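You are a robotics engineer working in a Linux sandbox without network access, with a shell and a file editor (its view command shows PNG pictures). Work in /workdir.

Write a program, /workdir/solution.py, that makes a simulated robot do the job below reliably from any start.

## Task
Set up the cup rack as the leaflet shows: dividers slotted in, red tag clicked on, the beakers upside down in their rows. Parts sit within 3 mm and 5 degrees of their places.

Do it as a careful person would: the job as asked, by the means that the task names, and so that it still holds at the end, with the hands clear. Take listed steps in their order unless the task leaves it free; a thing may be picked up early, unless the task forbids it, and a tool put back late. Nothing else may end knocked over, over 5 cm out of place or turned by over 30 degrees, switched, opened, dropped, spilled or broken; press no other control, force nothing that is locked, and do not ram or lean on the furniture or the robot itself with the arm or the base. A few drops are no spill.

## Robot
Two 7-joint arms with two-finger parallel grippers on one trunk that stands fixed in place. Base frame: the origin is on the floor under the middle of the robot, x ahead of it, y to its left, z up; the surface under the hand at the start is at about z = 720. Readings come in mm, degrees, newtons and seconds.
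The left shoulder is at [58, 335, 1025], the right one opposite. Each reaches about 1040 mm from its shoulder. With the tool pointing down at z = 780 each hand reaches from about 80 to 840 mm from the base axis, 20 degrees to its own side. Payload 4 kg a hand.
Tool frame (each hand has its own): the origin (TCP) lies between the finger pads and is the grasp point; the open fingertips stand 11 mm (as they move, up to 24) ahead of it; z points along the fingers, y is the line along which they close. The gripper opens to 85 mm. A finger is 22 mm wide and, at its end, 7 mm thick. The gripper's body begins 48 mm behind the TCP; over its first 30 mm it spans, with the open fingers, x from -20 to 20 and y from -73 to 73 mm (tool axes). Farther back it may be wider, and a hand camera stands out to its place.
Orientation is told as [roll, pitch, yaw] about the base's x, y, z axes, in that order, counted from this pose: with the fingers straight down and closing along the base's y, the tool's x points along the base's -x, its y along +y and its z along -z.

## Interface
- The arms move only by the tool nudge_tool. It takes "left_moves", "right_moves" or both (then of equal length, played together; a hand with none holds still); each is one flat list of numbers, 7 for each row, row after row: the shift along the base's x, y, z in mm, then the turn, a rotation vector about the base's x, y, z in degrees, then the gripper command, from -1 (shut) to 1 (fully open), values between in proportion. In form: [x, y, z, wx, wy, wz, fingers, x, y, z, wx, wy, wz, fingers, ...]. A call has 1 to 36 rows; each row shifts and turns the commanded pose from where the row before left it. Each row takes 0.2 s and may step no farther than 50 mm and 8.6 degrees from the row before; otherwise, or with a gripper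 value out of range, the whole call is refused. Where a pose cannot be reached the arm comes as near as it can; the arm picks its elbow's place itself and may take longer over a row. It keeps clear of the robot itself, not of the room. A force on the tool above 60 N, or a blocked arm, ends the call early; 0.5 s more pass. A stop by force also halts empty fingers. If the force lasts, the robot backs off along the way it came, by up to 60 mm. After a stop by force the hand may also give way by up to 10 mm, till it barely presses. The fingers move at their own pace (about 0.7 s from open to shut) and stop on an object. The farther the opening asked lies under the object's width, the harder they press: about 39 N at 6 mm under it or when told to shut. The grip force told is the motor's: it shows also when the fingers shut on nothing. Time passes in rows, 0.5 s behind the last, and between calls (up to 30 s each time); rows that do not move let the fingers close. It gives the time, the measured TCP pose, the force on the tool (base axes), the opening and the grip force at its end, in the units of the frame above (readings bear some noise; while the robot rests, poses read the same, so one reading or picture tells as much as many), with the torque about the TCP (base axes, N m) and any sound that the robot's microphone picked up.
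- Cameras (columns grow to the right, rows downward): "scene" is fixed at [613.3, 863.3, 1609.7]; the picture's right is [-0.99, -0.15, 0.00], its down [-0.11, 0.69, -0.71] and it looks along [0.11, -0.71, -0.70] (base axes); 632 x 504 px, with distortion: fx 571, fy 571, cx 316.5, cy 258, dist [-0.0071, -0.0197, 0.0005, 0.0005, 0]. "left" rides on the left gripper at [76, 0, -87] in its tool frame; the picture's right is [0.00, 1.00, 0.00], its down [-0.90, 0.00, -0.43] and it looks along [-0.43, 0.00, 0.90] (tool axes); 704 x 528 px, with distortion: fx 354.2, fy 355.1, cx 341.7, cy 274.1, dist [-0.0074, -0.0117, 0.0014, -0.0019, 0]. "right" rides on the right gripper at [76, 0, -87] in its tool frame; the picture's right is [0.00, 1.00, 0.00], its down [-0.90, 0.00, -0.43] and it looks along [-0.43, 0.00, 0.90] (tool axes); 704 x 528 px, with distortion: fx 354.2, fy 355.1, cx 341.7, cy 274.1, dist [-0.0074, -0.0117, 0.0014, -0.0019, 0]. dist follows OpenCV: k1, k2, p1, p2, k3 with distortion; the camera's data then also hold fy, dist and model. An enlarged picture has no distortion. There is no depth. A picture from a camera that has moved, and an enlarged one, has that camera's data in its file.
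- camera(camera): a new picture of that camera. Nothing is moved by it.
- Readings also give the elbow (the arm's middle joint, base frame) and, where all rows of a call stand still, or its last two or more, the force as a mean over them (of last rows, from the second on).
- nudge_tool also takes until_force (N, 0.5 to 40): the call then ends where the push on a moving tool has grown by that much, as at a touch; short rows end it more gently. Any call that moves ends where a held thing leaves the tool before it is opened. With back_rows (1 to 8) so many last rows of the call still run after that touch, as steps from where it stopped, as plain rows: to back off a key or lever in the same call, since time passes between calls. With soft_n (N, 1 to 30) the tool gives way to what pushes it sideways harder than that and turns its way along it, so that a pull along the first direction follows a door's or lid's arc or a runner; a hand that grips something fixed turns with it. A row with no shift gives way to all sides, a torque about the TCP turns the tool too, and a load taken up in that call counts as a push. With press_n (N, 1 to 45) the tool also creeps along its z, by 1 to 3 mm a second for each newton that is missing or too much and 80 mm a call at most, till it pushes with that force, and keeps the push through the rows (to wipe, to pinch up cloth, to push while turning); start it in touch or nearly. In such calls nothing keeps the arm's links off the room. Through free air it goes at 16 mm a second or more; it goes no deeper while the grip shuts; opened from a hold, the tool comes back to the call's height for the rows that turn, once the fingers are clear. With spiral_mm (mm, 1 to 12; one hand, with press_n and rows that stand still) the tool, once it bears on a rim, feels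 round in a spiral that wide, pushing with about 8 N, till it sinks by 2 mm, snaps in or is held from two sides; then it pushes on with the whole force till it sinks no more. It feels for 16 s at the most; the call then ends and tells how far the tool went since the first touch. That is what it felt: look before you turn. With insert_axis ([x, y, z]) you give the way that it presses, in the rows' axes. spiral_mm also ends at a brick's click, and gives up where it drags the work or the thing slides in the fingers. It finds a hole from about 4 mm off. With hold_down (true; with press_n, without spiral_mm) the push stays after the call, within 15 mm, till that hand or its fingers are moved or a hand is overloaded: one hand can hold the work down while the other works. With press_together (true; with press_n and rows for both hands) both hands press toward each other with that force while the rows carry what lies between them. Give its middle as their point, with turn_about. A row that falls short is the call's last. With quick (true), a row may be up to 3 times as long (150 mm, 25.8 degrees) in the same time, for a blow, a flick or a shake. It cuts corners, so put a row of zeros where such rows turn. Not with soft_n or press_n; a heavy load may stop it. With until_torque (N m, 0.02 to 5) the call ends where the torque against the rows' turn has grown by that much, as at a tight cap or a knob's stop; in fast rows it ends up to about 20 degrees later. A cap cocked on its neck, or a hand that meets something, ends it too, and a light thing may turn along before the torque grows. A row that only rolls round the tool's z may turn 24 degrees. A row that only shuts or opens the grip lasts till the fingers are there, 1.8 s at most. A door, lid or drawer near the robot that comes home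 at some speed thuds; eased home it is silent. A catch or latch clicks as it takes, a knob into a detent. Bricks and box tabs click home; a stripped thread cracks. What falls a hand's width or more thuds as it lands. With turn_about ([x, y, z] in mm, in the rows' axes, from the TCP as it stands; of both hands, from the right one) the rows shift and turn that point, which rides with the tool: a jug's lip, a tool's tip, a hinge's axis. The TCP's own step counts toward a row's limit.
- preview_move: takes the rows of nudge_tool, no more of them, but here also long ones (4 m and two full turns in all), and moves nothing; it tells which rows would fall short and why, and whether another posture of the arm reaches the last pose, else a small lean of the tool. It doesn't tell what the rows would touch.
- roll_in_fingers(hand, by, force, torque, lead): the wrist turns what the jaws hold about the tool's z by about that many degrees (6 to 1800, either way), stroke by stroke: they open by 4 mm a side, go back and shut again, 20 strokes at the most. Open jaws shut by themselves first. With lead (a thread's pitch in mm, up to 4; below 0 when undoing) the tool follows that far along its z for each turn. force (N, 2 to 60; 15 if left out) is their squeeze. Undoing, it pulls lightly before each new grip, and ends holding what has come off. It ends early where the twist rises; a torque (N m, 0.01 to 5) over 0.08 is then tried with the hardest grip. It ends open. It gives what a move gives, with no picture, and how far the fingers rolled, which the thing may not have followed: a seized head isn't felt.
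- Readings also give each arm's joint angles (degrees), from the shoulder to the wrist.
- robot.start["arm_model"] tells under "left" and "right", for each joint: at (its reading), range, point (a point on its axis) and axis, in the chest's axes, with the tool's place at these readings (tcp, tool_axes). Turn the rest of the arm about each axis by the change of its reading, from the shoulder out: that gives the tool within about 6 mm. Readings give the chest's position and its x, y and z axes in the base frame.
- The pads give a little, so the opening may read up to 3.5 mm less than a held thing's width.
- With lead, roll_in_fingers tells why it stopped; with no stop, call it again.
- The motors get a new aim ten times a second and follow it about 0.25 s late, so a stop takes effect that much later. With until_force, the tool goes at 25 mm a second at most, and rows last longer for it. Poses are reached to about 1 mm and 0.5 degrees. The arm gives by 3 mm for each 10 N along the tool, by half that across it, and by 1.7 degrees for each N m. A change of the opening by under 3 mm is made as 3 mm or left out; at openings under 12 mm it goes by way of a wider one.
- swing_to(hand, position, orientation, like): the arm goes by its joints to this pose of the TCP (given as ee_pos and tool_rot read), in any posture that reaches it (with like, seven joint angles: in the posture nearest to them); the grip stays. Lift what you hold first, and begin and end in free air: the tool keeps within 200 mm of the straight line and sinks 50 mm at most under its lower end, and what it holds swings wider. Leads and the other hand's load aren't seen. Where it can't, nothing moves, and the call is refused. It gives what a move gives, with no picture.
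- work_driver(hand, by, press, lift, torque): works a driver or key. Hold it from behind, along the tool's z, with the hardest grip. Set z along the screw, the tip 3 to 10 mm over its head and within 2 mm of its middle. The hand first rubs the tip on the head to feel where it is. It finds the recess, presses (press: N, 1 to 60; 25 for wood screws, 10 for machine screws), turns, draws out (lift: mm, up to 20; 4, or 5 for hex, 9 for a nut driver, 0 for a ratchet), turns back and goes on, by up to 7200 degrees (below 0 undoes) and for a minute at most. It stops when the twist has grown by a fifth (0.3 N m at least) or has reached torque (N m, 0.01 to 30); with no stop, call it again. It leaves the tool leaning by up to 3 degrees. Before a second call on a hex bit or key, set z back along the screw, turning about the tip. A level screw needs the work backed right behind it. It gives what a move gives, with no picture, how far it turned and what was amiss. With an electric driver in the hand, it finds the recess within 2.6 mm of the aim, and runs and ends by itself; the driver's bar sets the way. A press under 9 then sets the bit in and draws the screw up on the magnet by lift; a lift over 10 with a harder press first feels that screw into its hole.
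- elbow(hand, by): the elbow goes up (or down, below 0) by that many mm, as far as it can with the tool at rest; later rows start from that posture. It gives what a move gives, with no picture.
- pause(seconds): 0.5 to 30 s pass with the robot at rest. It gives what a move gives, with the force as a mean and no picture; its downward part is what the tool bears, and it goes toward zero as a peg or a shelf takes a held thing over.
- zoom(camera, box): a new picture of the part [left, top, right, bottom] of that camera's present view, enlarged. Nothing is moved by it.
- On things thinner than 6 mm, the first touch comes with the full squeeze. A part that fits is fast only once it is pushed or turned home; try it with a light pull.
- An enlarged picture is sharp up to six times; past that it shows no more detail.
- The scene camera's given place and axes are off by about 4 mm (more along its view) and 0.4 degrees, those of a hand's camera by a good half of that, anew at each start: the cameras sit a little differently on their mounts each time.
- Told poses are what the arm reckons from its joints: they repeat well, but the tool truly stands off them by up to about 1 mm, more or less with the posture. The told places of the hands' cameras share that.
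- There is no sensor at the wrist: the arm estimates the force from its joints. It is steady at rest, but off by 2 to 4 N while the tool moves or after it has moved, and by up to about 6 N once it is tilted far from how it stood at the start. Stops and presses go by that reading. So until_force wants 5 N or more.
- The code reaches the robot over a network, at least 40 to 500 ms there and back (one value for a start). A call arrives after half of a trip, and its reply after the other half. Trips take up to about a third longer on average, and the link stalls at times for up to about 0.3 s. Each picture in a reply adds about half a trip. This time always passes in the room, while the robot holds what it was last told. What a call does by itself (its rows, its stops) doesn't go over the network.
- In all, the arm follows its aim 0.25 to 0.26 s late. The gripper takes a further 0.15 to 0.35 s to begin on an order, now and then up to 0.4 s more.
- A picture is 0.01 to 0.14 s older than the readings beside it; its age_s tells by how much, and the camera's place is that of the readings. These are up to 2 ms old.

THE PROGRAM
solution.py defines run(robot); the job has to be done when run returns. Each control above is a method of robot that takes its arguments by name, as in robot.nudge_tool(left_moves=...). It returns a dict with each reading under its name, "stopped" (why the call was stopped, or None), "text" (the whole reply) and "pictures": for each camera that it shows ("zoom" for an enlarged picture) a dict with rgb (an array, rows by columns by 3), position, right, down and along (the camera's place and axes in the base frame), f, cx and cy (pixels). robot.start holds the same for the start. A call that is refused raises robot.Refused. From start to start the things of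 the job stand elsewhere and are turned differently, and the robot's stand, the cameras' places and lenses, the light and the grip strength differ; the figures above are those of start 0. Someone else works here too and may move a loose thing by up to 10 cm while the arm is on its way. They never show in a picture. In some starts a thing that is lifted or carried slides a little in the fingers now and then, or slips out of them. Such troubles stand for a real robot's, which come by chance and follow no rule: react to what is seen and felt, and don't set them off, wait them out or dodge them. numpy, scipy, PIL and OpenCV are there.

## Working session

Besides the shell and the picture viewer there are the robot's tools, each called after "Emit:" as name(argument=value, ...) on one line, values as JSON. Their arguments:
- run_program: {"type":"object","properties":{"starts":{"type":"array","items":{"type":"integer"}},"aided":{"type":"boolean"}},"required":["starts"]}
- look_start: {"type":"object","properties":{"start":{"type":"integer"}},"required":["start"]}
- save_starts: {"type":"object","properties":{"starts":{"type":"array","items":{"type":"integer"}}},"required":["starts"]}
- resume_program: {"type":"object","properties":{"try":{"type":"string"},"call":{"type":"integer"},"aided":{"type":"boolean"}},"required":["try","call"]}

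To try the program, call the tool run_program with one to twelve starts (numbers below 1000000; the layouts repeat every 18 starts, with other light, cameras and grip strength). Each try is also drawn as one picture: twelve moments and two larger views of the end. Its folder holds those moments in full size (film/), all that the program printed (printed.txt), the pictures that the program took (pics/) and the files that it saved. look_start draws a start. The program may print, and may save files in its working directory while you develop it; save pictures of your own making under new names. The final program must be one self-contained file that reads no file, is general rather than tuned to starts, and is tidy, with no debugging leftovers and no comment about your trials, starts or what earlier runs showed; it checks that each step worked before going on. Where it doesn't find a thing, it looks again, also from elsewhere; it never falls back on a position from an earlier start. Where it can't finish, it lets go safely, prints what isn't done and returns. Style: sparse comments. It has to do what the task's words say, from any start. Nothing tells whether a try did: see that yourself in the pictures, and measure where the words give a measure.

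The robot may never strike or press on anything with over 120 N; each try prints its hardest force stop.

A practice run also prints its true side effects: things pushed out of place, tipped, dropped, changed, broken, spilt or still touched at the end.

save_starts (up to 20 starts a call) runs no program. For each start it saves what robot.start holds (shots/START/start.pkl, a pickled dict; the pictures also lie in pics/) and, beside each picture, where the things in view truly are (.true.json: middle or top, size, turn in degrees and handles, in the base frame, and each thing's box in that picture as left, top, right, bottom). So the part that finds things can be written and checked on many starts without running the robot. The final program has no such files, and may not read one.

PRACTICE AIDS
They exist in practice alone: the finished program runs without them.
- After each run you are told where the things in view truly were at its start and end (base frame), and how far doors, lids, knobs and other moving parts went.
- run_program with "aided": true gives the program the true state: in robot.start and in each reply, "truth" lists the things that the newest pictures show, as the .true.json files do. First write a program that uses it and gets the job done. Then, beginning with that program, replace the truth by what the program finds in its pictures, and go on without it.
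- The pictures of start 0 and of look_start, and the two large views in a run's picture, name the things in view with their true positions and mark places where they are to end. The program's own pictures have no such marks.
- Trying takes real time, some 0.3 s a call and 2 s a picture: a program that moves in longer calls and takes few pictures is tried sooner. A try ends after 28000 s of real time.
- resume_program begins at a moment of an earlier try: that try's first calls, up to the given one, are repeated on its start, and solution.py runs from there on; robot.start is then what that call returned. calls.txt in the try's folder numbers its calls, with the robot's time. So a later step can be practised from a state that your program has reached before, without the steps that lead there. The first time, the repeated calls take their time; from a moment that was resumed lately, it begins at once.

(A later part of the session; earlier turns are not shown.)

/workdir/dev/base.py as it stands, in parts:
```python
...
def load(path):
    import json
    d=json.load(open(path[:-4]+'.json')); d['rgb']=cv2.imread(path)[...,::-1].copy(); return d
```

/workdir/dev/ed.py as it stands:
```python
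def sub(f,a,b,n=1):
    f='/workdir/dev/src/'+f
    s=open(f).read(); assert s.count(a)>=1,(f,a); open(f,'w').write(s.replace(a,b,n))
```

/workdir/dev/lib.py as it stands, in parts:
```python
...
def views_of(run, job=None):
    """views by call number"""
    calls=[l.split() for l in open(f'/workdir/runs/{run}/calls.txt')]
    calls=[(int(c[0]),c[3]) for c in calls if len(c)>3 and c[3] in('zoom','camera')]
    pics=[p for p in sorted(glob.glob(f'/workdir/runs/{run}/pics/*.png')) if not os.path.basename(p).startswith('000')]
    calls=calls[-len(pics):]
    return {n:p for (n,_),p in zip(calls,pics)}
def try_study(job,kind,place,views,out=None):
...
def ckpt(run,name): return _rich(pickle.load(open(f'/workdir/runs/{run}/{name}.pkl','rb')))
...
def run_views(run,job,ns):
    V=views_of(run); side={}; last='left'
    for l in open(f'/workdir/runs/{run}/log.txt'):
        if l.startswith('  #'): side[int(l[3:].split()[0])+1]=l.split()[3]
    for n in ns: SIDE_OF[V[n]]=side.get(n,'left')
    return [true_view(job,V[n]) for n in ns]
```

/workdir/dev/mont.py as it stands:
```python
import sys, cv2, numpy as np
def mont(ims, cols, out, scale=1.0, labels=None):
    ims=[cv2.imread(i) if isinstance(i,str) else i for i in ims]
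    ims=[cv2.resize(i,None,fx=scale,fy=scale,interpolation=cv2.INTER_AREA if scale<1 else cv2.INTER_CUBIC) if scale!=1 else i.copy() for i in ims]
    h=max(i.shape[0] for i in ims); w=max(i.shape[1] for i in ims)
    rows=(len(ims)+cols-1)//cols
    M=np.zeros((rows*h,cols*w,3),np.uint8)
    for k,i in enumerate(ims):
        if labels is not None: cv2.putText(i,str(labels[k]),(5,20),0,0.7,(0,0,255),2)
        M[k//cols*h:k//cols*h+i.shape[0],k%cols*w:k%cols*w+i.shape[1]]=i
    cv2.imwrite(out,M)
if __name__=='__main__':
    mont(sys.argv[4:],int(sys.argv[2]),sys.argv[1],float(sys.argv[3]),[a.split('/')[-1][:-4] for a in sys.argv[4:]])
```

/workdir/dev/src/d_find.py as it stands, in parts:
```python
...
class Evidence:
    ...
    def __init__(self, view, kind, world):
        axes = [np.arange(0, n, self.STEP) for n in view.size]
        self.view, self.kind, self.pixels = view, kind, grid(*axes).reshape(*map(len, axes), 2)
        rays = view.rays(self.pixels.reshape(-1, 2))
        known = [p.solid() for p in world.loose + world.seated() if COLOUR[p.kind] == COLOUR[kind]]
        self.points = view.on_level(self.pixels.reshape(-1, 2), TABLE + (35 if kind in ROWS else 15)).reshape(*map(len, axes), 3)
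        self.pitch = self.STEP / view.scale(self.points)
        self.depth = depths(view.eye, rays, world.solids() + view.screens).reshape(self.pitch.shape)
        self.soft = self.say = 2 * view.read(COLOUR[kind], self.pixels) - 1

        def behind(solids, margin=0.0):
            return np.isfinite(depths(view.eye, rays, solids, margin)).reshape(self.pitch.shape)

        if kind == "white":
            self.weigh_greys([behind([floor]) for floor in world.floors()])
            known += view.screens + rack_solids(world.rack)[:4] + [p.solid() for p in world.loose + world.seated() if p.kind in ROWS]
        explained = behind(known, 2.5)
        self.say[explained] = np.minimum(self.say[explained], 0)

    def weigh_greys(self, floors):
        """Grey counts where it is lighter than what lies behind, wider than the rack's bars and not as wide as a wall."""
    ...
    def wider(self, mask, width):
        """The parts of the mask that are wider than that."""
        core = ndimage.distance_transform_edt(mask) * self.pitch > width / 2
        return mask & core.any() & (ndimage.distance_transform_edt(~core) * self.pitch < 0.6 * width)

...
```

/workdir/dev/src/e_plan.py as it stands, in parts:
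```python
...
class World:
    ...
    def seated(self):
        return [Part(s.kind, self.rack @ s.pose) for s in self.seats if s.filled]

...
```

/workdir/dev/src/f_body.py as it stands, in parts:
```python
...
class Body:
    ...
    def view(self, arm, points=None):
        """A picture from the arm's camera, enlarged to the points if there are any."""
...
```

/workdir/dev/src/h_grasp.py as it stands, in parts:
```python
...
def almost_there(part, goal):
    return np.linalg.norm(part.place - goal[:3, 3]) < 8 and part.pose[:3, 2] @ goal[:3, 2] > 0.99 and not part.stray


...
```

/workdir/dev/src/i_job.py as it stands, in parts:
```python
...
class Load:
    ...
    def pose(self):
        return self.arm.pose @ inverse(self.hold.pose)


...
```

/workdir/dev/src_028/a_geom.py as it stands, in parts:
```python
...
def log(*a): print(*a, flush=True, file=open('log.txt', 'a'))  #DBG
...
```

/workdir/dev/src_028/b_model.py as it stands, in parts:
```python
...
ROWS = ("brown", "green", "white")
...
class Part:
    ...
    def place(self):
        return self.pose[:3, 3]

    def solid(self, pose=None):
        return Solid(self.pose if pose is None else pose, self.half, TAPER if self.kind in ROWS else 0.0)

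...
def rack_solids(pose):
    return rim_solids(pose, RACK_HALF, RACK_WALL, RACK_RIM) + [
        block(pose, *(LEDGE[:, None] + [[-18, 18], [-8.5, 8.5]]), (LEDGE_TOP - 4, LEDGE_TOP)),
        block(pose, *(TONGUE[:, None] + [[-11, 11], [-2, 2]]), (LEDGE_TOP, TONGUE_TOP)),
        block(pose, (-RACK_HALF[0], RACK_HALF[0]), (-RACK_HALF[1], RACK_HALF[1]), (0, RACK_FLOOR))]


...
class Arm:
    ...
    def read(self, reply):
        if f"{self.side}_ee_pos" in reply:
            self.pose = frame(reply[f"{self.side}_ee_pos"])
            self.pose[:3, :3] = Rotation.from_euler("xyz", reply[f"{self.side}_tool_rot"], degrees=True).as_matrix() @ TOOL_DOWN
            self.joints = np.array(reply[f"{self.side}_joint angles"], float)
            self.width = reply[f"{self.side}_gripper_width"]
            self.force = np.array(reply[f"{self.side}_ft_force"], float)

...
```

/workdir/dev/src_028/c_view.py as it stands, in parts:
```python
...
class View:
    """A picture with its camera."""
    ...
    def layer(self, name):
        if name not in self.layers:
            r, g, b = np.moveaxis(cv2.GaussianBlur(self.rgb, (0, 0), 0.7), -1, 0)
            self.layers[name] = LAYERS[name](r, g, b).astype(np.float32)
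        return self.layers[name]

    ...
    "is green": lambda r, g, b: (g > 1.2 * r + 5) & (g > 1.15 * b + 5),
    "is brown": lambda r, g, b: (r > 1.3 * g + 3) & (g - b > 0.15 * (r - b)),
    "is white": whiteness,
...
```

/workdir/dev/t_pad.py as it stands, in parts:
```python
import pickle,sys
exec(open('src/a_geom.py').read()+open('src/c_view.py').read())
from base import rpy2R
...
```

```bash
cd /workdir; sed -n 290,356p runs/029_start107/log.txt | sed 's/q \[[^]]*\]//' | cut -c1-330; grep -n "^take" runs/029_start107/log.txt | sed -n 8,20p | cut -c1-170
```

```text
  #210 499.1 move left 27 rows to [512.4 334.8 980. ] off [ 0.4 -1.2  0.5] 0.46 w 85.1 F [ 1.5 -0.1  2. ]    
  #211 504.9 move right 25 rows to [ 683.8 -329.1  847.7] off [ 0.1 -0.6  1. ] 0.63 w 58.1 F [-0.8 -0.1  0.2]    
take brown right cost 5.9 [691.95, -329.14, 765.07] ypr [-0.0, 0.0, 0.0] -> [689.88, -329.57, 763.77] ypr [-0.0, 0.0, 0.0] share 0.97 hold [-8.18, 0.0, 36.24] ypr [0.0, -22.0, 180.0] 47
  #213 506.1 move right 1 rows to [ 681.7 -329.6  830. ] off [-0.1 -0.3  1.8] 0.53 w 58.1 F [0.  1.  0.7]    
  #214 508.2 move right 6 rows to [ 681.7 -329.6  800. ] off [-0.1 -0.2  1.1] 0.62 w 58.1 F [-0.3 -0.4  1.6]  {'until_force': 8}  
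  #215 510.2 move right 1 rows to [ 681.7 -329.6  800. ] off [ 0.2 -0.4  1.7] 0.35 w 45.6 F [-2.4  0.   0.7]    
  gripped at 510.2
  #216 512.3 move right 3 rows to [ 681.7 -329.6  815. ] off [ 0.2 -0.5  1. ] 0.53 w 40.7 F [-1.   0.5  0.3]  {'until_force': 25}  
  #217 514.4 move right 16 rows to [771.4 -11.2 859.3] off [ -61.4 -222.2    1.2] 21.38 w 35.0 F [-0.6  1.3 -1.7]   stopped in row 7 (right hand): the held thing left the tool; the commanded pose is now the measured one 
TROUBLE brown beaker 1: the right hand did not arrive (stopped in row 7 (right hand): the held thing left the tool; the commanded pose is now the measured one)
CHECKPOINT 217
  #218 515.5 move right 1 rows to [ 710.  -233.4  860.5] off [0.1 0.  0.1] 0.14 w 56.6 F [-1.5  1.  -0.8]    
  #219 517.0 move right 3 rows to [ 710.  -233.5  890.5] off [-0.4 -0.2  0.1] 0.14 w 56.6 F [ 0.4  0.5 -0.1]    
  #220 517.9 move right 1 rows to [ 710.  -233.5  900.5] off [ 0.1 -0.  -0.1] 0.15 w 56.6 F [-0.4 -0.8 -1.3]    
  #221 519.7 move right 5 rows to [ 660.6 -127.9 1035.7] off [-0.8  0.3 -0. ] 0.39 w 84.7 F [ 0.9 -0.7 -0.5]    
  rack [709.77, -107.04, 718.54] ypr [-89.6, 0.11, 0.21] share 0.95
  #223 524.5 move right 7 rows to [ 686.2 -372.7 1036.7] off [ 0.1 -1.2 -0.4] 0.32 w 84.7 F [-1.  -0.5 -0.5]    
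noted [('brown', 692, -477, 764), ('brown', 692, -403, 764), ('brown', 838, -477, 763), ('green', 764, -403, 764), ('green', 764, -329, 763), ('green', 837, -403, 764), ('green', 837, -329, 764), ('white', 618, -478, 761), ('white', 618, -404, 762), ('white', 618, -329, 762), ('white', 765, -477, 762)]
noted [('green', 763, -328, 764), ('green', 836, -329, 762)]
  #225 530.5 move right 8 rows to [ 627.4 -245.   878.9] off [0.4 0.8 0.3] 0.08 w 84.7 F [ 1.4 -0.4  0.9]    
  study brown [699.67, -279.95, 763.75] ypr [46.22, 8.57, -13.54] votes [0.1] [2.7] eye [ 657.4 -239.9  991.5]
  #227 534.2 move right 5 rows to [ 625.2 -283.5  984.8] off [0.6 0.8 0.8] 0.13 w 84.7 F [ 0.  -0.3 -0.2]    
  #229 538.6 move right 5 rows to [ 634.9 -231.2  878.9] off [ 0.9  0.7 -0.7] 0.27 w 84.7 F [-0.7 -1.8  2.2]    
  study brown [703.01, -281.99, 758.76] ypr [174.34, 12.96, 7.27] votes [-0.03] [-0.7] eye [ 665.3 -224.8  991. ]
  #231 542.5 move right 5 rows to [ 601.5 -126.2  985.1] off [ 0.4  0.5 -0.3] 0.04 w 84.7 F [ 0.7  0.7 -0.5]    
  #233 547.2 move right 5 rows to [ 659.8 -249.3  878.9] off [-0.1  0.1 -0.5] 0.33 w 84.7 F [ 0.6  1.3 -0.3]    
  study brown [699.4, -280.78, 757.3] ypr [58.48, 12.41, -7.87] votes [0.16] [4.6] eye [ 689.7 -245.3  991.4]
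  #235 552.6 move right 11 rows to [ 761.8 -286.7  895.2] off [ 0.2  0.1 -0.3] 0.27 w 84.7 F [-1.1  1.3  0.3]    
  study brown [698.71, -279.26, 760.28] ypr [-93.3, -18.84, -1.89] votes [0.11] [3.2] eye [ 831.3 -279.4  989.1]
  #237 557.6 move right 8 rows to [ 671.8 -404.5  984.6] off [ 1.1 -0.2  0.1] 0.14 w 84.7 F [1.9 1.1 1. ]    
  #239 562.0 move right 6 rows to [ 643.2 -241.3  878.9] off [ 0.9  0.8 -0.4] 0.29 w 84.7 F [-0.5  0.5  1.9]    
  study brown [701.06, -281.58, 759.34] ypr [-102.86, -16.1, 5.66] votes [0.03] [0.9] eye [ 673.8 -235.8  991.5]
  #241 568.3 move right 18 rows to [ 780.1 -121.   985.7] off [ 0.9  1.1 -1.1] 0.32 w 84.7 F [ 0.   1.2 -1.5]    
  #243 571.7 move left 6 rows to [620.3 111.9 985.5] off [ 0.8 -0.7  0.4] 0.46 w 85.1 F [ 2.1 -1.1  0.8]    
  #245 573.9 move left 4 rows to [656.4 231.8 985.9] off [ 1.  -0.7  0.3] 0.66 w 85.1 F [ 2.3 -1.6  0.2]    
  #248 577.5 move left 4 rows to [512.4 334.8 980. ] off [ 1.2 -2.   0.2] 0.50 w 85.1 F [ 1.2 -0.3  1.1]    
  #249 583.1 move right 23 rows to [ 407.1 -274.  1150. ] off [ 1.1 -0.5 -1.7] 0.46 w 84.7 F [-1.6 -0.9  0.2]    
  #251 590.1 move left 18 rows to [ 677.9 -210.6  878.9] off [ 1.6 -1.7 -0.3] 0.76 w 85.1 F [2.  0.3 0.7]    
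  study brown [698.54, -285.42, 760.28] ypr [63.78, 13.71, -5.63] votes [-0.04] [-1.2] eye [ 702.8 -238.2  991.2]
  #253 593.9 move left 1 rows to [ 677.9 -210.6  897.7] off [-0.  -1.8  0.2] 0.37 w 85.1 F [1.1 0.4 1. ]    
  swung left [ 41. -10.  -2. 126.  -5.  20.   6.] [ 41. -10.  -2. 126.  -5.  20.   6.] ['clock: 598.9']
  #255 599.8 move left 1 rows to [ 366.5   30.7 1084.8] off [ 0.3 -0.7  0.1] 0.13 w 85.1 F [ 1.9  0.4 -0.2]    
  #257 606.0 move right 12 rows to [ 662.7 -136.2  883.6] off [ 2.  -0.  -1.8] 0.19 w 84.7 F [-0.1 -0.2  2.1]    
  study brown [701.35, -296.2, 764.73] ypr [-77.03, -38.58, -6.54] votes [-0.06] [-1.6] eye [ 695.5 -101.7  989.6]
  #259 611.9 move right 6 rows to [ 670.3 -282.5  878.9] off [ 1.6 -0.1 -0.8] 0.29 w 84.7 F [1. 1. 1.]    
  study brown [699.36, -290.14, 753.12] ypr [-129.39, -2.43, -0.09] votes [0.15] [4.2] eye [ 702.6 -279.7  990.5]
  #261 616.4 move right 7 rows to [667.2 -89.9 878.9] off [ 2.8 -1.  -0.5] 0.36 w 84.7 F [-0.2  0.  -1.2]    
  study brown [700.51, -285.97, 753.93] ypr [-140.05, 1.08, -2.11] votes [-0.07] [-2.] eye [699.8 -55.5 985. ]
  #263 624.5 move right 24 rows to [ 492.4 -334.8 1084.8] off [ 2.3 -0.6 -0.1] 0.35 w 84.7 F [0.  0.9 1.2]    
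  #265 631.8 move left 15 rows to [ 630.2 -238.7  878.9] off [ 1.6 -1.   1.6] 0.28 w 85.1 F [ 1.8  1.  -0.3]    
  study brown [696.2, -283.22, 779.92] ypr [65.27, 9.11, -10.29] votes [0.34] [9.6] eye [ 655.8 -263.9  993.2]
  #267 637.3 move left 8 rows to [692.1 -83.9 871.5] off [ 0.6 -2.4  0.4] 0.14 w 85.1 F [0.6 0.2 0.5]    
  study brown [699.9, -282.74, 756.08] ypr [-82.05, -18.26, 0.6] votes [-0.05] [-1.5] eye [697.5 -80.1 989.6]
  #269 646.8 move right 31 rows to [ 366.5  -30.7 1084.8] off [ 4.2  0.  -1.3] 0.45 w 84.7 F [0.2 0.7 0.3]    
  #270 647.7 move right 1 rows to [ 366.5  -30.7 1084.8] off [-0.5 -0.3  0. ] 0.52 w 84.7 F [-0.7  1.9  0.4]    
  #272 652.9 move left 4 rows to [ 679.9 -160.6  876.7] off [ 0.3 -1.3 -0.2] 0.14 w 85.1 F [0.8 0.2 0.3]    
  study brown [707.81, -290.82, 758.01] ypr [-104.52, -26.35, 8.06] votes [-0.02] [-0.5] eye [ 697.8 -179.9  992. ]
  #274 659.7 move left 12 rows to [612.2 304.1 878.9] off [ 0.7 -2.8 -0.1] 0.36 w 85.1 F [ 2.7 -0.2 -0.2]    
  study brown [741.67, 405.74, 760.29] ypr [-3.83, -20.08, 24.33] votes [-0.49] [-13.8] eye [647.4 300.5 991.5]
  #276 670.2 move right 29 rows to [ 683.4 -403.2  847.7] off [-1.5 -1.1  0.1] 0.29 w 58.1 F [-2.6  0.8 -0.6]    
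take brown right cost 4.3 [691.57, -403.21, 764.01] ypr [-0.0, 0.0, 0.0] -> [690.02, -403.42, 763.59] ypr [-0.0, -0.0, 0.0] share 0.95 hold [-8.18, 0.0, 36.24] ypr [0.0, -22.0, 180.0] 47
  #278 672.2 move right 1 rows to [ 681.8 -403.4  829.8] off [-0.9 -1.4 -0.6] 0.29 w 58.1 F [-0.6  0.7 -0.3]    
  #279 674.2 move right 6 rows to [ 681.8 -403.4  799.8] off [-1.1 -1.3 -0.8] 0.29 w 58.1 F [-0.7  0.2  1.9]  {'until_force': 8}  
  #280 675.5 move right 1 rows to [ 681.8 -403.4  799.8] off [-1.1 -1.9 -0.4] 0.19 w 46.0 F [-0.8  1.   1.7]    
  gripped at 675.5
  #281 676.9 move right 3 rows to [ 681.8 -403.4  814.8] off [-1.4 -1.2 -0.1] 0.22 w 46.0 F [ 0.1  0.5 -1.5]  {'until_force': 25}  
  #282 681.8 move right 21 rows to [770.7  -7.4 889.2] off [-1.7 -0.6 -0.5] 0.27 w 45.2 F [ 0.4 -0.4 -0.4]    
245:take tag right cost 7.2 [562.9, -87.79, 726.0] ypr [-30.4, -0.0, 90.0] -> [565.62, -89.72, 725.68] ypr [-30.27, -0.0, 90.0] share 1.00 hold [0.0, 20.7, 14.88] ypr [-9
263:take tag right cost 7.0 [541.92, -6.65, 726.0] ypr [-31.87, 0.0, 90.0] -> [542.22, -6.7, 726.05] ypr [-31.46, 0.0, 90.0] share 1.00 hold [-0.0, 19.35, 18.31] ypr [90.
292:take brown right cost 5.9 [691.95, -329.14, 765.07] ypr [-0.0, 0.0, 0.0] -> [689.88, -329.57, 763.77] ypr [-0.0, 0.0, 0.0] share 0.97 hold [-8.18, 0.0, 36.24] ypr [0.
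350:take brown right cost 4.3 [691.57, -403.21, 764.01] ypr [-0.0, 0.0, 0.0] -> [690.02, -403.42, 763.59] ypr [-0.0, -0.0, 0.0] share 0.95 hold [-8.18, 0.0, 36.24] ypr [0
370:take brown right cost 2.1 [775.46, -5.23, 764.49] ypr [-89.63, 0.02, -0.08] -> [775.55, -5.21, 765.31] ypr [-89.63, 0.02, -0.08] share 0.94 hold [4.09, -7.08, 36.24] 
390:take brown right cost 3.4 [837.63, -476.86, 763.14] ypr [-0.0, 0.0, -0.0] -> [836.45, -477.52, 763.37] ypr [-0.0, 0.0, 0.0] share 0.94 hold [-7.08, 4.09, 36.24] ypr [
411:take brown right cost 3.2 [691.82, -477.0, 763.83] ypr [-0.0, -0.0, -0.0] -> [690.52, -477.39, 763.46] ypr [-0.0, -0.0, -0.0] share 0.94 hold [-7.08, 4.09, 36.24] ypr
449:take brown right cost 3.5 [701.33, -279.52, 769.69] ypr [48.44, 16.12, -13.47] -> [699.86, -277.09, 769.57] ypr [49.4, 16.12, -13.47] share 0.77 hold [-4.54, 0.0, 37.
475:take green right cost 3.8 [763.27, -328.16, 764.09] ypr [-0.0, -0.0, -0.0] -> [762.93, -329.55, 763.39] ypr [-0.0, -0.0, -0.0] share 0.99 hold [-4.54, 0.0, 37.36] ypr
495:take green right cost 2.5 [764.3, -403.18, 764.47] ypr [-0.0, -0.0, -0.0] -> [763.22, -403.23, 763.51] ypr [-0.0, -0.0, 0.0] share 0.98 hold [-4.38, 1.17, 37.36] ypr 
516:take green right cost 2.8 [836.43, -328.85, 762.68] ypr [0.0, 0.0, -0.0] -> [835.97, -329.46, 763.62] ypr [-0.0, 0.0, 0.0] share 0.94 hold [-8.18, 0.0, 36.24] ypr [0.
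535:take green right cost 2.2 [709.65, -144.27, 764.42] ypr [-89.69, 0.04, 0.09] -> [709.65, -144.11, 765.34] ypr [-89.69, 0.04, 0.09] share 0.99 hold [2.27, -3.93, 37.36
553:take green right cost 2.0 [710.29, -144.48, 764.62] ypr [-89.61, 0.11, 0.25] -> [710.39, -144.56, 765.46] ypr [-89.61, 0.11, 0.25] share 0.99 hold [2.27, -3.93, 37.36
```

```bash
cd /workdir; cat > /tmp/t1.py <<'E'
exec(open('/workdir/dev/lib.py').read())
run='029_start107'
V=views_of(run)
fs=[]
for n in (224,226,230,236,266,347):
    v=View(load(V[n]))
    im=np.ascontiguousarray(v.rgb[...,::-1]).astype(np.uint8)
    m=v.layer('is brown')>0.5
    im2=im.copy(); im2[m]=(0,255,255)
    cv2.imwrite(f'/tmp/a{n}.png',np.hstack([im,im2])); fs.append(f'/tmp/a{n}.png')
os.system('python3 dev/mont.py /tmp/m.png 2 0.6 '+' '.join(fs))
E
python3 /tmp/t1.py
```

```text
(no output)
```

View /tmp/m.png

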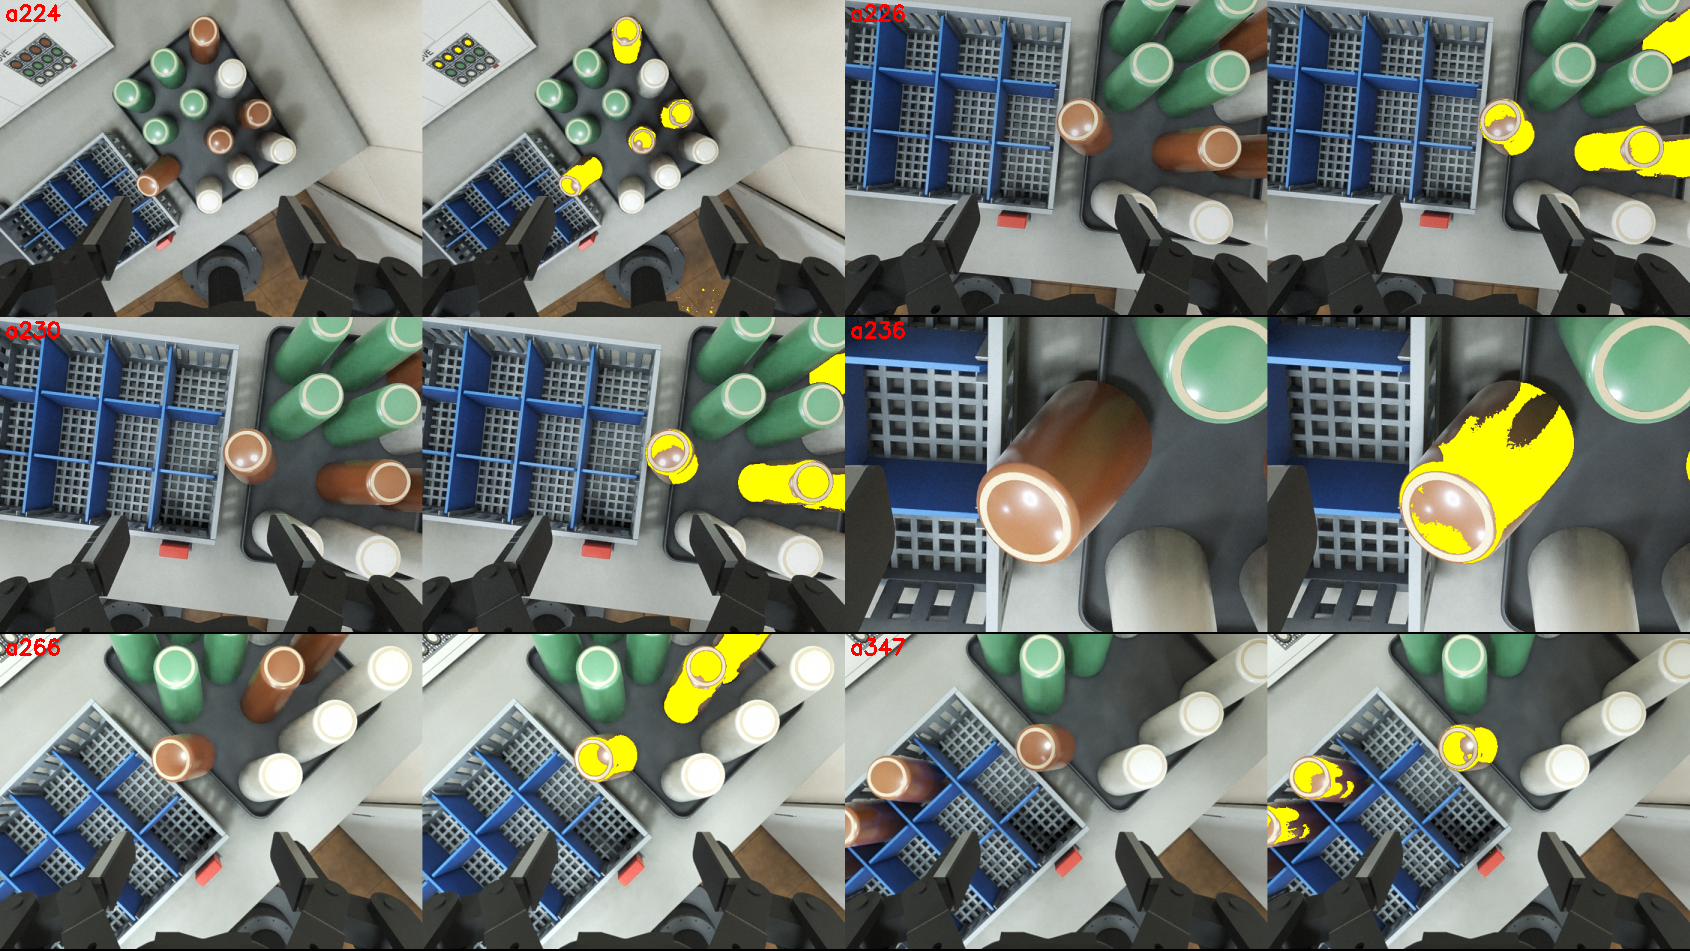

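```bash
cd /workdir; cp -r dev/src dev/src_029; cat > /tmp/e1.py <<'E'
exec(open('dev/ed.py').read())
sub('d_find.py','''            known += view.screens + rack_solids(world.rack)[:4] + [p.solid() for p in world.loose + world.seated() if p.kind in ROWS]
''','''            known += view.screens + rack_solids(world.rack)[:4] + [p.solid() for p in world.loose + world.seated() if p.kind in ROWS]
        elif kind in ROWS:
            # The bare ring and the glare on the glaze don't speak against a beaker.
            self.say[(self.say < 0) & ~self.wider(self.say < 0, 30)] = 0
''')
sub('h_grasp.py','''    return np.linalg.norm(part.place - goal[:3, 3]) < 8 and part.pose[:3, 2] @ goal[:3, 2] > 0.99 and not part.stray''',
'''    return part.kind in ROWS and not part.stray and np.linalg.norm(part.place - goal[:3, 3]) < 8''')
E
python3 /tmp/e1.py
cat > /tmp/t2.py <<'E'
exec(open('/workdir/dev/lib.py').read())
run='029_start107'
job=ckpt(run,'trouble_217')
print([(p.kind,p.place.round()) for p in job.world.loose])
for ns in ((226,230,236),(230,234,236),(240,252,258),(266,268,273)):
    try_study(job,'brown',(701,-282,755),run_views(run,job,ns))
E
python3 /tmp/t2.py
```

```text
[('brown', array([ 692., -477.,  763.])), ('brown', array([ 692., -403.,  765.])), ('brown', array([ 838., -477.,  762.])), ('green', array([ 765., -403.,  764.])), ('green', array([ 764., -329.,  764.])), ('green', array([ 837., -403.,  764.])), ('green', array([ 837., -329.,  764.])), ('white', array([ 618., -478.,  762.])), ('white', array([ 618., -329.,  762.])), ('white', array([ 619., -403.,  764.])), ('white', array([ 765., -477.,  762.]))]
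  study brown [701.19, -279.52, 763.27] ypr [87.16, 3.66, -17.48] votes [0.36] [10.1] eye [ 657.4 -239.9  991.5]
  study brown [700.89, -281.16, 762.61] ypr [46.95, 9.05, -14.89] votes [0.31] [8.7] eye [ 665.3 -224.9  991. ]
     [700.59, -276.73, 769.48] ypr [43.46, 14.54, -14.99] ['0.87 7.4', '0.68 1.9']
  study brown [698.95, -279.19, 764.4] ypr [28.04, 4.43, -17.44] votes [0.31] [8.7] eye [ 831.3 -279.4  989.1]
     [700.5, -276.58, 769.52] ypr [24.75, 8.85, -18.89] ['0.84 10.2', '0.69 1.3']
  => ('brown', '[700.5, -276.58, 769.52] ypr [24.75, 8.85, -18.89]', True)
  study brown [699.38, -280.67, 759.28] ypr [-138.74, -10.09, 15.81] votes [0.25] [6.9] eye [ 665.3 -224.9  991. ]
  study brown [699.53, -280.79, 759.0] ypr [-113.92, -14.71, 7.69] votes [0.27] [7.6] eye [ 689.7 -245.3  991.4]
     [700.73, -276.83, 769.15] ypr [-113.38, -19.22, 8.38] ['0.86 7.2', '0.70 2.1']
  study brown [698.77, -278.02, 761.75] ypr [-143.56, -10.76, 15.89] votes [0.3] [8.5] eye [ 831.3 -279.4  989.1]
     [700.55, -276.6, 769.24] ypr [-141.96, -13.03, 16.51] ['0.86 10.5', '0.69 1.5']
  => ('brown', '[700.55, -276.6, 769.24] ypr [-141.96, -13.03, 16.51]', True)
  study brown [700.63, -277.14, 766.08] ypr [-137.35, 3.93, 8.47] votes [0.3] [8.5] eye [ 673.8 -235.8  991.5]
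  study brown [701.78, -280.61, 757.52] ypr [-97.51, -18.59, 2.76] votes [0.23] [6.4] eye [ 702.8 -238.1  991.3]
     [701.08, -279.04, 768.22] ypr [-103.86, -20.42, 5.0] ['0.87 7.5', '0.54 0.5']
  study brown [701.31, -283.05, 758.87] ypr [-117.28, -13.89, 7.44] votes [0.17] [4.7] eye [ 695.5 -101.7  989.6]
     [701.08, -278.34, 768.46] ypr [-122.09, -17.97, 11.01] ['0.92 11.5', '0.59 0.4']
  => ('brown', '[701.08, -278.34, 768.46] ypr [-122.09, -17.97, 11.01]', True)
  study brown [702.33, -283.21, 763.7] ypr [83.6, -5.77, -17.34] votes [0.49] [13.7] eye [ 655.8 -263.9  993.2]
  study brown [700.58, -285.25, 758.34] ypr [44.96, 9.17, -14.06] votes [0.08] [2.3] eye [697.5 -80.1 989.6]
  => None
```

```bash
cd /workdir; sed -i 's/for n in (224,226,230,236,266,347)/for n in (258,262,268,273)/' /tmp/t1.py; python3 /tmp/t1.py
```

```text
(no output)
```

View /tmp/m.png

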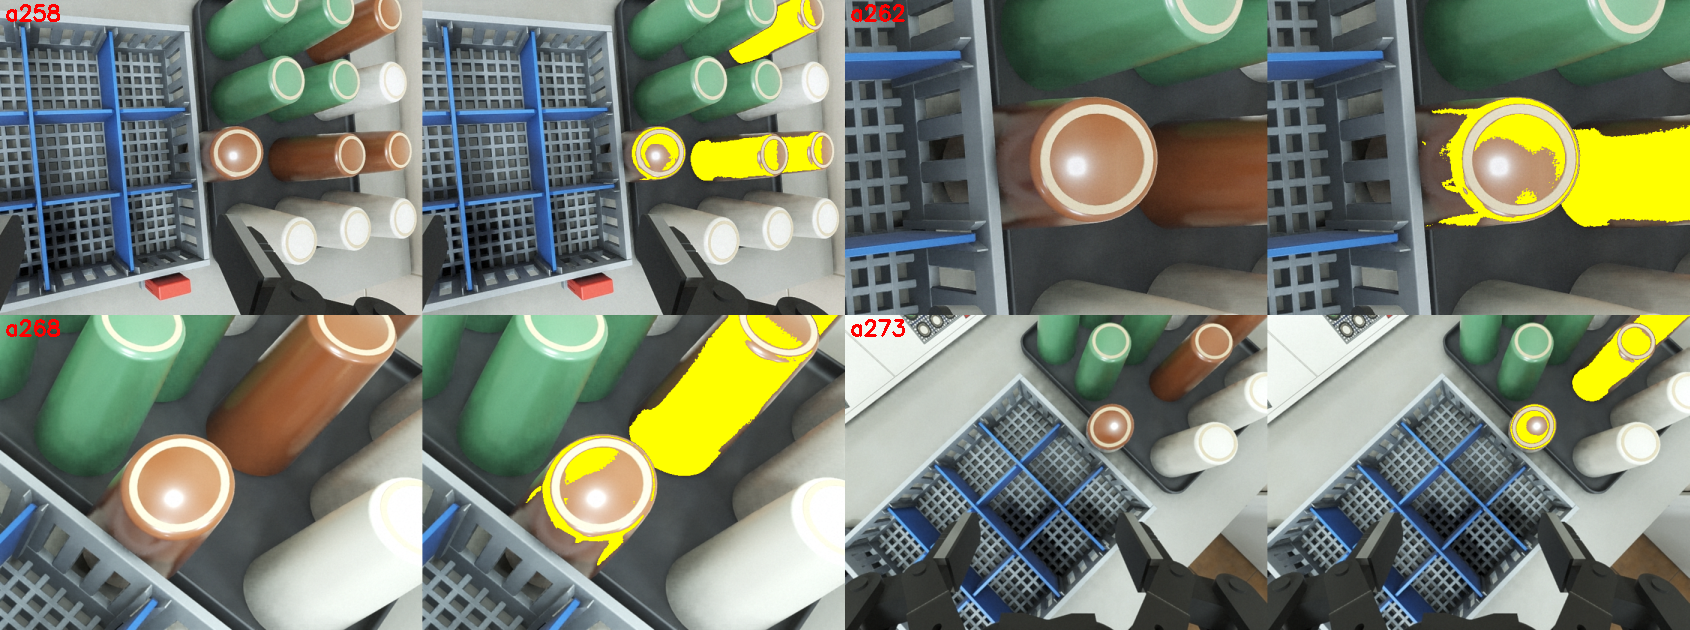

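```bash
cd /workdir; cat > /tmp/t3.py <<'E'
import glob,cv2,numpy as np
out=[]
for d in sorted(glob.glob('runs/029_*')+glob.glob('runs/028_*')):
    for f in sorted(glob.glob(d+'/pics/00[1-4]*.png')):
        im=cv2.imread(f).astype(float); b,g,r=im.transpose(2,0,1)
        m=(np.minimum(np.minimum(r,g),b)>0.68*np.maximum(np.maximum(r,g),b))&(g>85)
        if 'scene' in f: continue
        out.append((np.percentile((r/g)[m],[50,97]).round(2).tolist(),np.percentile((g/r)[m],[50,97]).round(2).tolist(),f))
out.sort(reverse=True)
for o in out[:5]+out[-5:]: print(o)
im=cv2.imread(sorted(glob.glob('runs/029_start107/pics/*zoom*'))[0])
E
python3 /tmp/t3.py 2>/dev/null; cat > /tmp/t4.py <<'E'
exec(open('/workdir/dev/lib.py').read())
V=views_of('029_start107')
v=View(load(V[268]))
for p in ((330,340),(290,340),(260,280),(200,380),(230,410),(260,420),(190,340),(250,230)): print(p,v.rgb[p[1]-2:p[1]+3,p[0]-2:p[0]+3].mean((0,1)))
E
python3 /tmp/t4.py
```

```text
([1.08, 1.14], [0.92, 1.01], 'runs/029_start101/pics/003_right.png')
([1.07, 1.12], [0.93, 0.99], 'runs/028_start41/pics/004_right.png')
([1.03, 1.09], [0.97, 1.05], 'runs/028_start51/pics/004_right.png')
([1.03, 1.08], [0.97, 1.05], 'runs/028_start45/pics/004_right.png')
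([1.02, 1.08], [0.98, 1.06], 'runs/028_start42/pics/004_right.png')
([0.97, 1.03], [1.03, 1.11], 'runs/029_start107/pics/003_right.png')
([0.97, 1.03], [1.03, 1.1], 'runs/028_start44/pics/004_right.png')
([0.96, 1.01], [1.05, 1.12], 'runs/029_start106/pics/003_right.png')
([0.95, 1.0], [1.05, 1.14], 'runs/029_start104/pics/004_right.png')
([0.92, 0.97], [1.08, 1.17], 'runs/029_start100/pics/003_right.png')
(330, 340) [246.  235.2 212. ]
(290, 340) [230.  200.7 179.8]
(260, 280) [215.1 167.7 127.1]
(200, 380) [103.6 102.1  99.6]
(230, 410) [172.3 187.1 190.6]
(260, 420) [121.2 116.7 105.8]
(190, 340) [118.5 100.8  91.7]
(250, 230) [254.4 254.4 236.2]
```

```bash
cd /workdir; cat > /tmp/e1.py <<'E'
exec(open('dev/ed.py').read())
sub('c_view.py','''    "is brown": lambda r, g, b: (r > 1.3 * g + 3) & (g - b > 0.15 * (r - b)),''',
'''    "is brown": lambda r, g, b: np.clip((r - 1.07 * g) / (0.23 * g + 3), 0, 1) * (g - b > 0.15 * (r - b)),''')
E
python3 /tmp/e1.py; python3 /tmp/t2.py
```

```text
[('brown', array([ 692., -477.,  763.])), ('brown', array([ 692., -403.,  765.])), ('brown', array([ 838., -477.,  762.])), ('green', array([ 765., -403.,  764.])), ('green', array([ 764., -329.,  764.])), ('green', array([ 837., -403.,  764.])), ('green', array([ 837., -329.,  764.])), ('white', array([ 618., -478.,  762.])), ('white', array([ 618., -329.,  762.])), ('white', array([ 619., -403.,  764.])), ('white', array([ 765., -477.,  762.]))]
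  study brown [700.61, -276.63, 769.79] ypr [-103.98, -18.55, 6.38] votes [0.48] [13.4] eye [ 657.4 -239.9  991.5]
  study brown [701.97, -277.65, 766.92] ypr [-115.45, -18.07, 9.92] votes [0.43] [12.1] eye [ 665.3 -224.9  991. ]
     [700.65, -276.43, 769.62] ypr [-118.28, -18.4, 9.73] ['0.88 7.6', '0.55 0.5']
  study brown [701.33, -277.75, 764.59] ypr [-88.93, -20.57, -0.74] votes [0.48] [13.3] eye [ 831.3 -279.4  989.1]
     [700.58, -276.46, 769.55] ypr [-87.1, -20.71, -0.85] ['0.87 11.0', '0.57 -0.1']
  => ('brown', '[700.58, -276.46, 769.55] ypr [-87.1, -20.71, -0.85]', True)
  study brown [701.26, -277.65, 764.88] ypr [-105.18, -19.76, 6.03] votes [0.39] [11.] eye [ 665.3 -224.9  991. ]
  study brown [701.08, -277.49, 767.87] ypr [-85.34, -20.8, -1.54] votes [0.43] [12.1] eye [ 689.7 -245.3  991.4]
     [700.8, -276.51, 769.39] ypr [-85.85, -20.84, -1.23] ['0.87 7.4', '0.69 2.0']
  study brown [700.42, -277.57, 764.15] ypr [-94.02, -20.39, 0.37] votes [0.48] [13.4] eye [ 831.3 -279.4  989.1]
     [700.65, -276.55, 769.32] ypr [-93.24, -20.84, 1.44] ['0.86 10.8', '0.73 1.7']
  => ('brown', '[700.65, -276.55, 769.32] ypr [-93.24, -20.84, 1.44]', True)
  study brown [701.99, -278.31, 763.39] ypr [-38.0, -11.49, -16.47] votes [0.42] [11.8] eye [ 673.8 -235.8  991.5]
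  study brown [700.45, -279.92, 761.44] ypr [-136.19, -14.22, 15.92] votes [0.38] [10.8] eye [ 702.8 -238.1  991.3]
     [700.87, -278.94, 768.52] ypr [-140.2, -13.87, 15.95] ['0.88 7.7', '0.65 1.5']
  study brown [700.5, -280.75, 763.08] ypr [-103.97, -16.5, 4.49] votes [0.32] [9.1] eye [ 695.5 -101.7  989.6]
     [701.06, -278.02, 768.72] ypr [-109.9, -19.71, 7.07] ['0.93 11.8', '0.65 0.7']
  => ('brown', '[701.06, -278.02, 768.72] ypr [-109.9, -19.71, 7.07]', True)
  study brown [700.07, -283.43, 767.64] ypr [45.82, 10.93, -13.61] votes [0.59] [16.6] eye [ 655.8 -263.9  993.2]
  study brown [700.71, -283.09, 766.6] ypr [-97.59, -17.92, 2.88] votes [0.4] [11.1] eye [697.5 -80.1 989.6]
     [700.66, -281.08, 769.39] ypr [-94.13, -21.02, 1.25] ['0.88 7.2', '0.50 -0.1']
  study brown [701.26, -284.54, 765.14] ypr [-112.96, -17.85, 9.82] votes [0.35] [9.8] eye [ 697.8 -179.9  992. ]
     [700.66, -281.35, 769.18] ypr [-111.27, -20.26, 7.11] ['0.93 11.5', '0.59 0.5']
  => ('brown', '[700.66, -281.35, 769.18] ypr [-111.27, -20.26, 7.11]', True)
```

```bash
cd /workdir; cat dev/slips.py; cat > /tmp/t5.py <<'E'
import glob,re
import numpy as np
rows=[]
for d in sorted(glob.glob('runs/0[12]*')):
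    try: L=open(d+'/log.txt').read().splitlines()
    except: continue
    kind=None
    for i,l in enumerate(L):
        if l.startswith('take '): kind=l.split()[1]
        if l.startswith('  gripped') and kind in('brown','green','white'):
            w=lambda s: float(re.search(r' w ([\d.]+)',s).group(1)) if ' w ' in s else np.nan
            nxt=[x for x in L[i+1:i+8] if x.startswith('  #')][:3]
            if len(nxt)<3: continue
            ws=[w(L[i-1])]+[w(x) for x in nxt]
            lost=[('left the tool' in x) for x in nxt]
            if any(lost) or ws[0]-np.nanmin(ws[:3])>1.8 and 'DROP' not in ''.join(L[i:i+6]): print(d[5:],ws,lost,[x.split()[1] for x in [L[i-1]]+nxt])
            rows.append(ws)
rows=np.array(rows); print(len(rows)); print(np.nanpercentile(rows[:,0]-rows[:,1],[1,10,50,90,97,99]))
E
python3 /tmp/t5.py
```

```text
import glob,re,sys
import numpy as np
tot=0
for d in sorted(glob.glob('/workdir/runs/*')):
    try: L=open(d+'/log.txt').read().splitlines()
    except: continue
    g=0; kind=''; gp=None; takes=0
    for l in L:
        if l.startswith('take '): kind=l.split()[1]; takes+=1
        m=re.match(r'  #(\d+) ([\d.]+) move (\w+) (\d+) rows to \[(.*?)\] off \[(.*?)\]',l)
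        if m:
            p=np.array(m.group(5).split(),float)+np.array(m.group(6).split(),float)
            if 'left the tool' in l:
                print(d.split('/')[-1],'#'+m.group(1),kind,'take no',takes,'after %.1fs'%(float(m.group(2))-g),'moved',(p-gp).round() if gp is not None else None, 'at',p.round(), re.search(r'heard.*',l).group(0) if 'heard' in l else '')
            last=p
        if l.startswith('  gripped'): g=float(l.split()[-1]); gp=last
    tot+=takes
print(tot,'takes')
019_start6 [46.0, 46.0, 36.4, 57.6] [False, True, False] ['495.0', '496.4', '497.7', '498.8']
025_start0 [46.0, 46.0, 36.8, 57.5] [False, True, False] ['382.1', '383.4', '386.0', '387.2']
026_start7 [55.3, 45.8, 68.9, 68.9] [True, False, False] ['1126.0', '1127.9', '1129.2', '1130.5']
027_start7 [45.8, 45.8, 35.3, 57.0] [False, True, False] ['838.6', '839.9', '842.9', '844.0']
027_start7 [48.3, 45.5, 37.4, 59.1] [False, True, False] ['880.2', '882.1', '883.4', '884.5']
027_start7 [48.3, 45.8, 45.1, 45.1] [False, False, False] ['902.6', '904.0', '906.3', '909.8']
028_start42 [46.4, 46.4, 37.1, 57.2] [False, True, False] ['376.3', '377.8', '379.5', '381.0']
028_start42 [54.0, 54.0, 46.1, 67.0] [False, True, False] ['1225.7', '1228.8', '1230.4', '1231.8']
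028_start45 [46.0, 46.0, 36.9, 56.8] [False, True, False] ['846.7', '848.0', '849.8', '851.0']
028_start45 [46.0, 46.0, 35.9, 57.6] [False, True, False] ['915.5', '916.8', '918.0', '919.0']
029_start102 [47.3, 47.3, 35.3, 58.1] [False, True, False] ['1655.5', '1656.8', '1660.3', '1661.5']
029_start105 [46.0, 46.0, 36.8, 56.8] [False, True, False] ['734.7', '736.1', '738.6', '740.1']
029_start105 [45.5, 45.5, 41.6, 41.6] [False, False, False] ['782.2', '783.7', '786.8', '790.0']
029_start107 [45.6, 40.7, 35.0, 56.6] [False, True, False] ['510.2', '512.3', '514.4', '515.5']
029_start108 [46.0, 46.0, 37.2, 57.2] [False, True, False] ['455.6', '456.9', '458.6', '459.9']
029_start108 [44.9, 44.9, 36.3, 56.3] [False, True, False] ['554.9', '556.0', '557.8', '558.9']
552
[0.    0.    0.    0.    0.    0.847]
```

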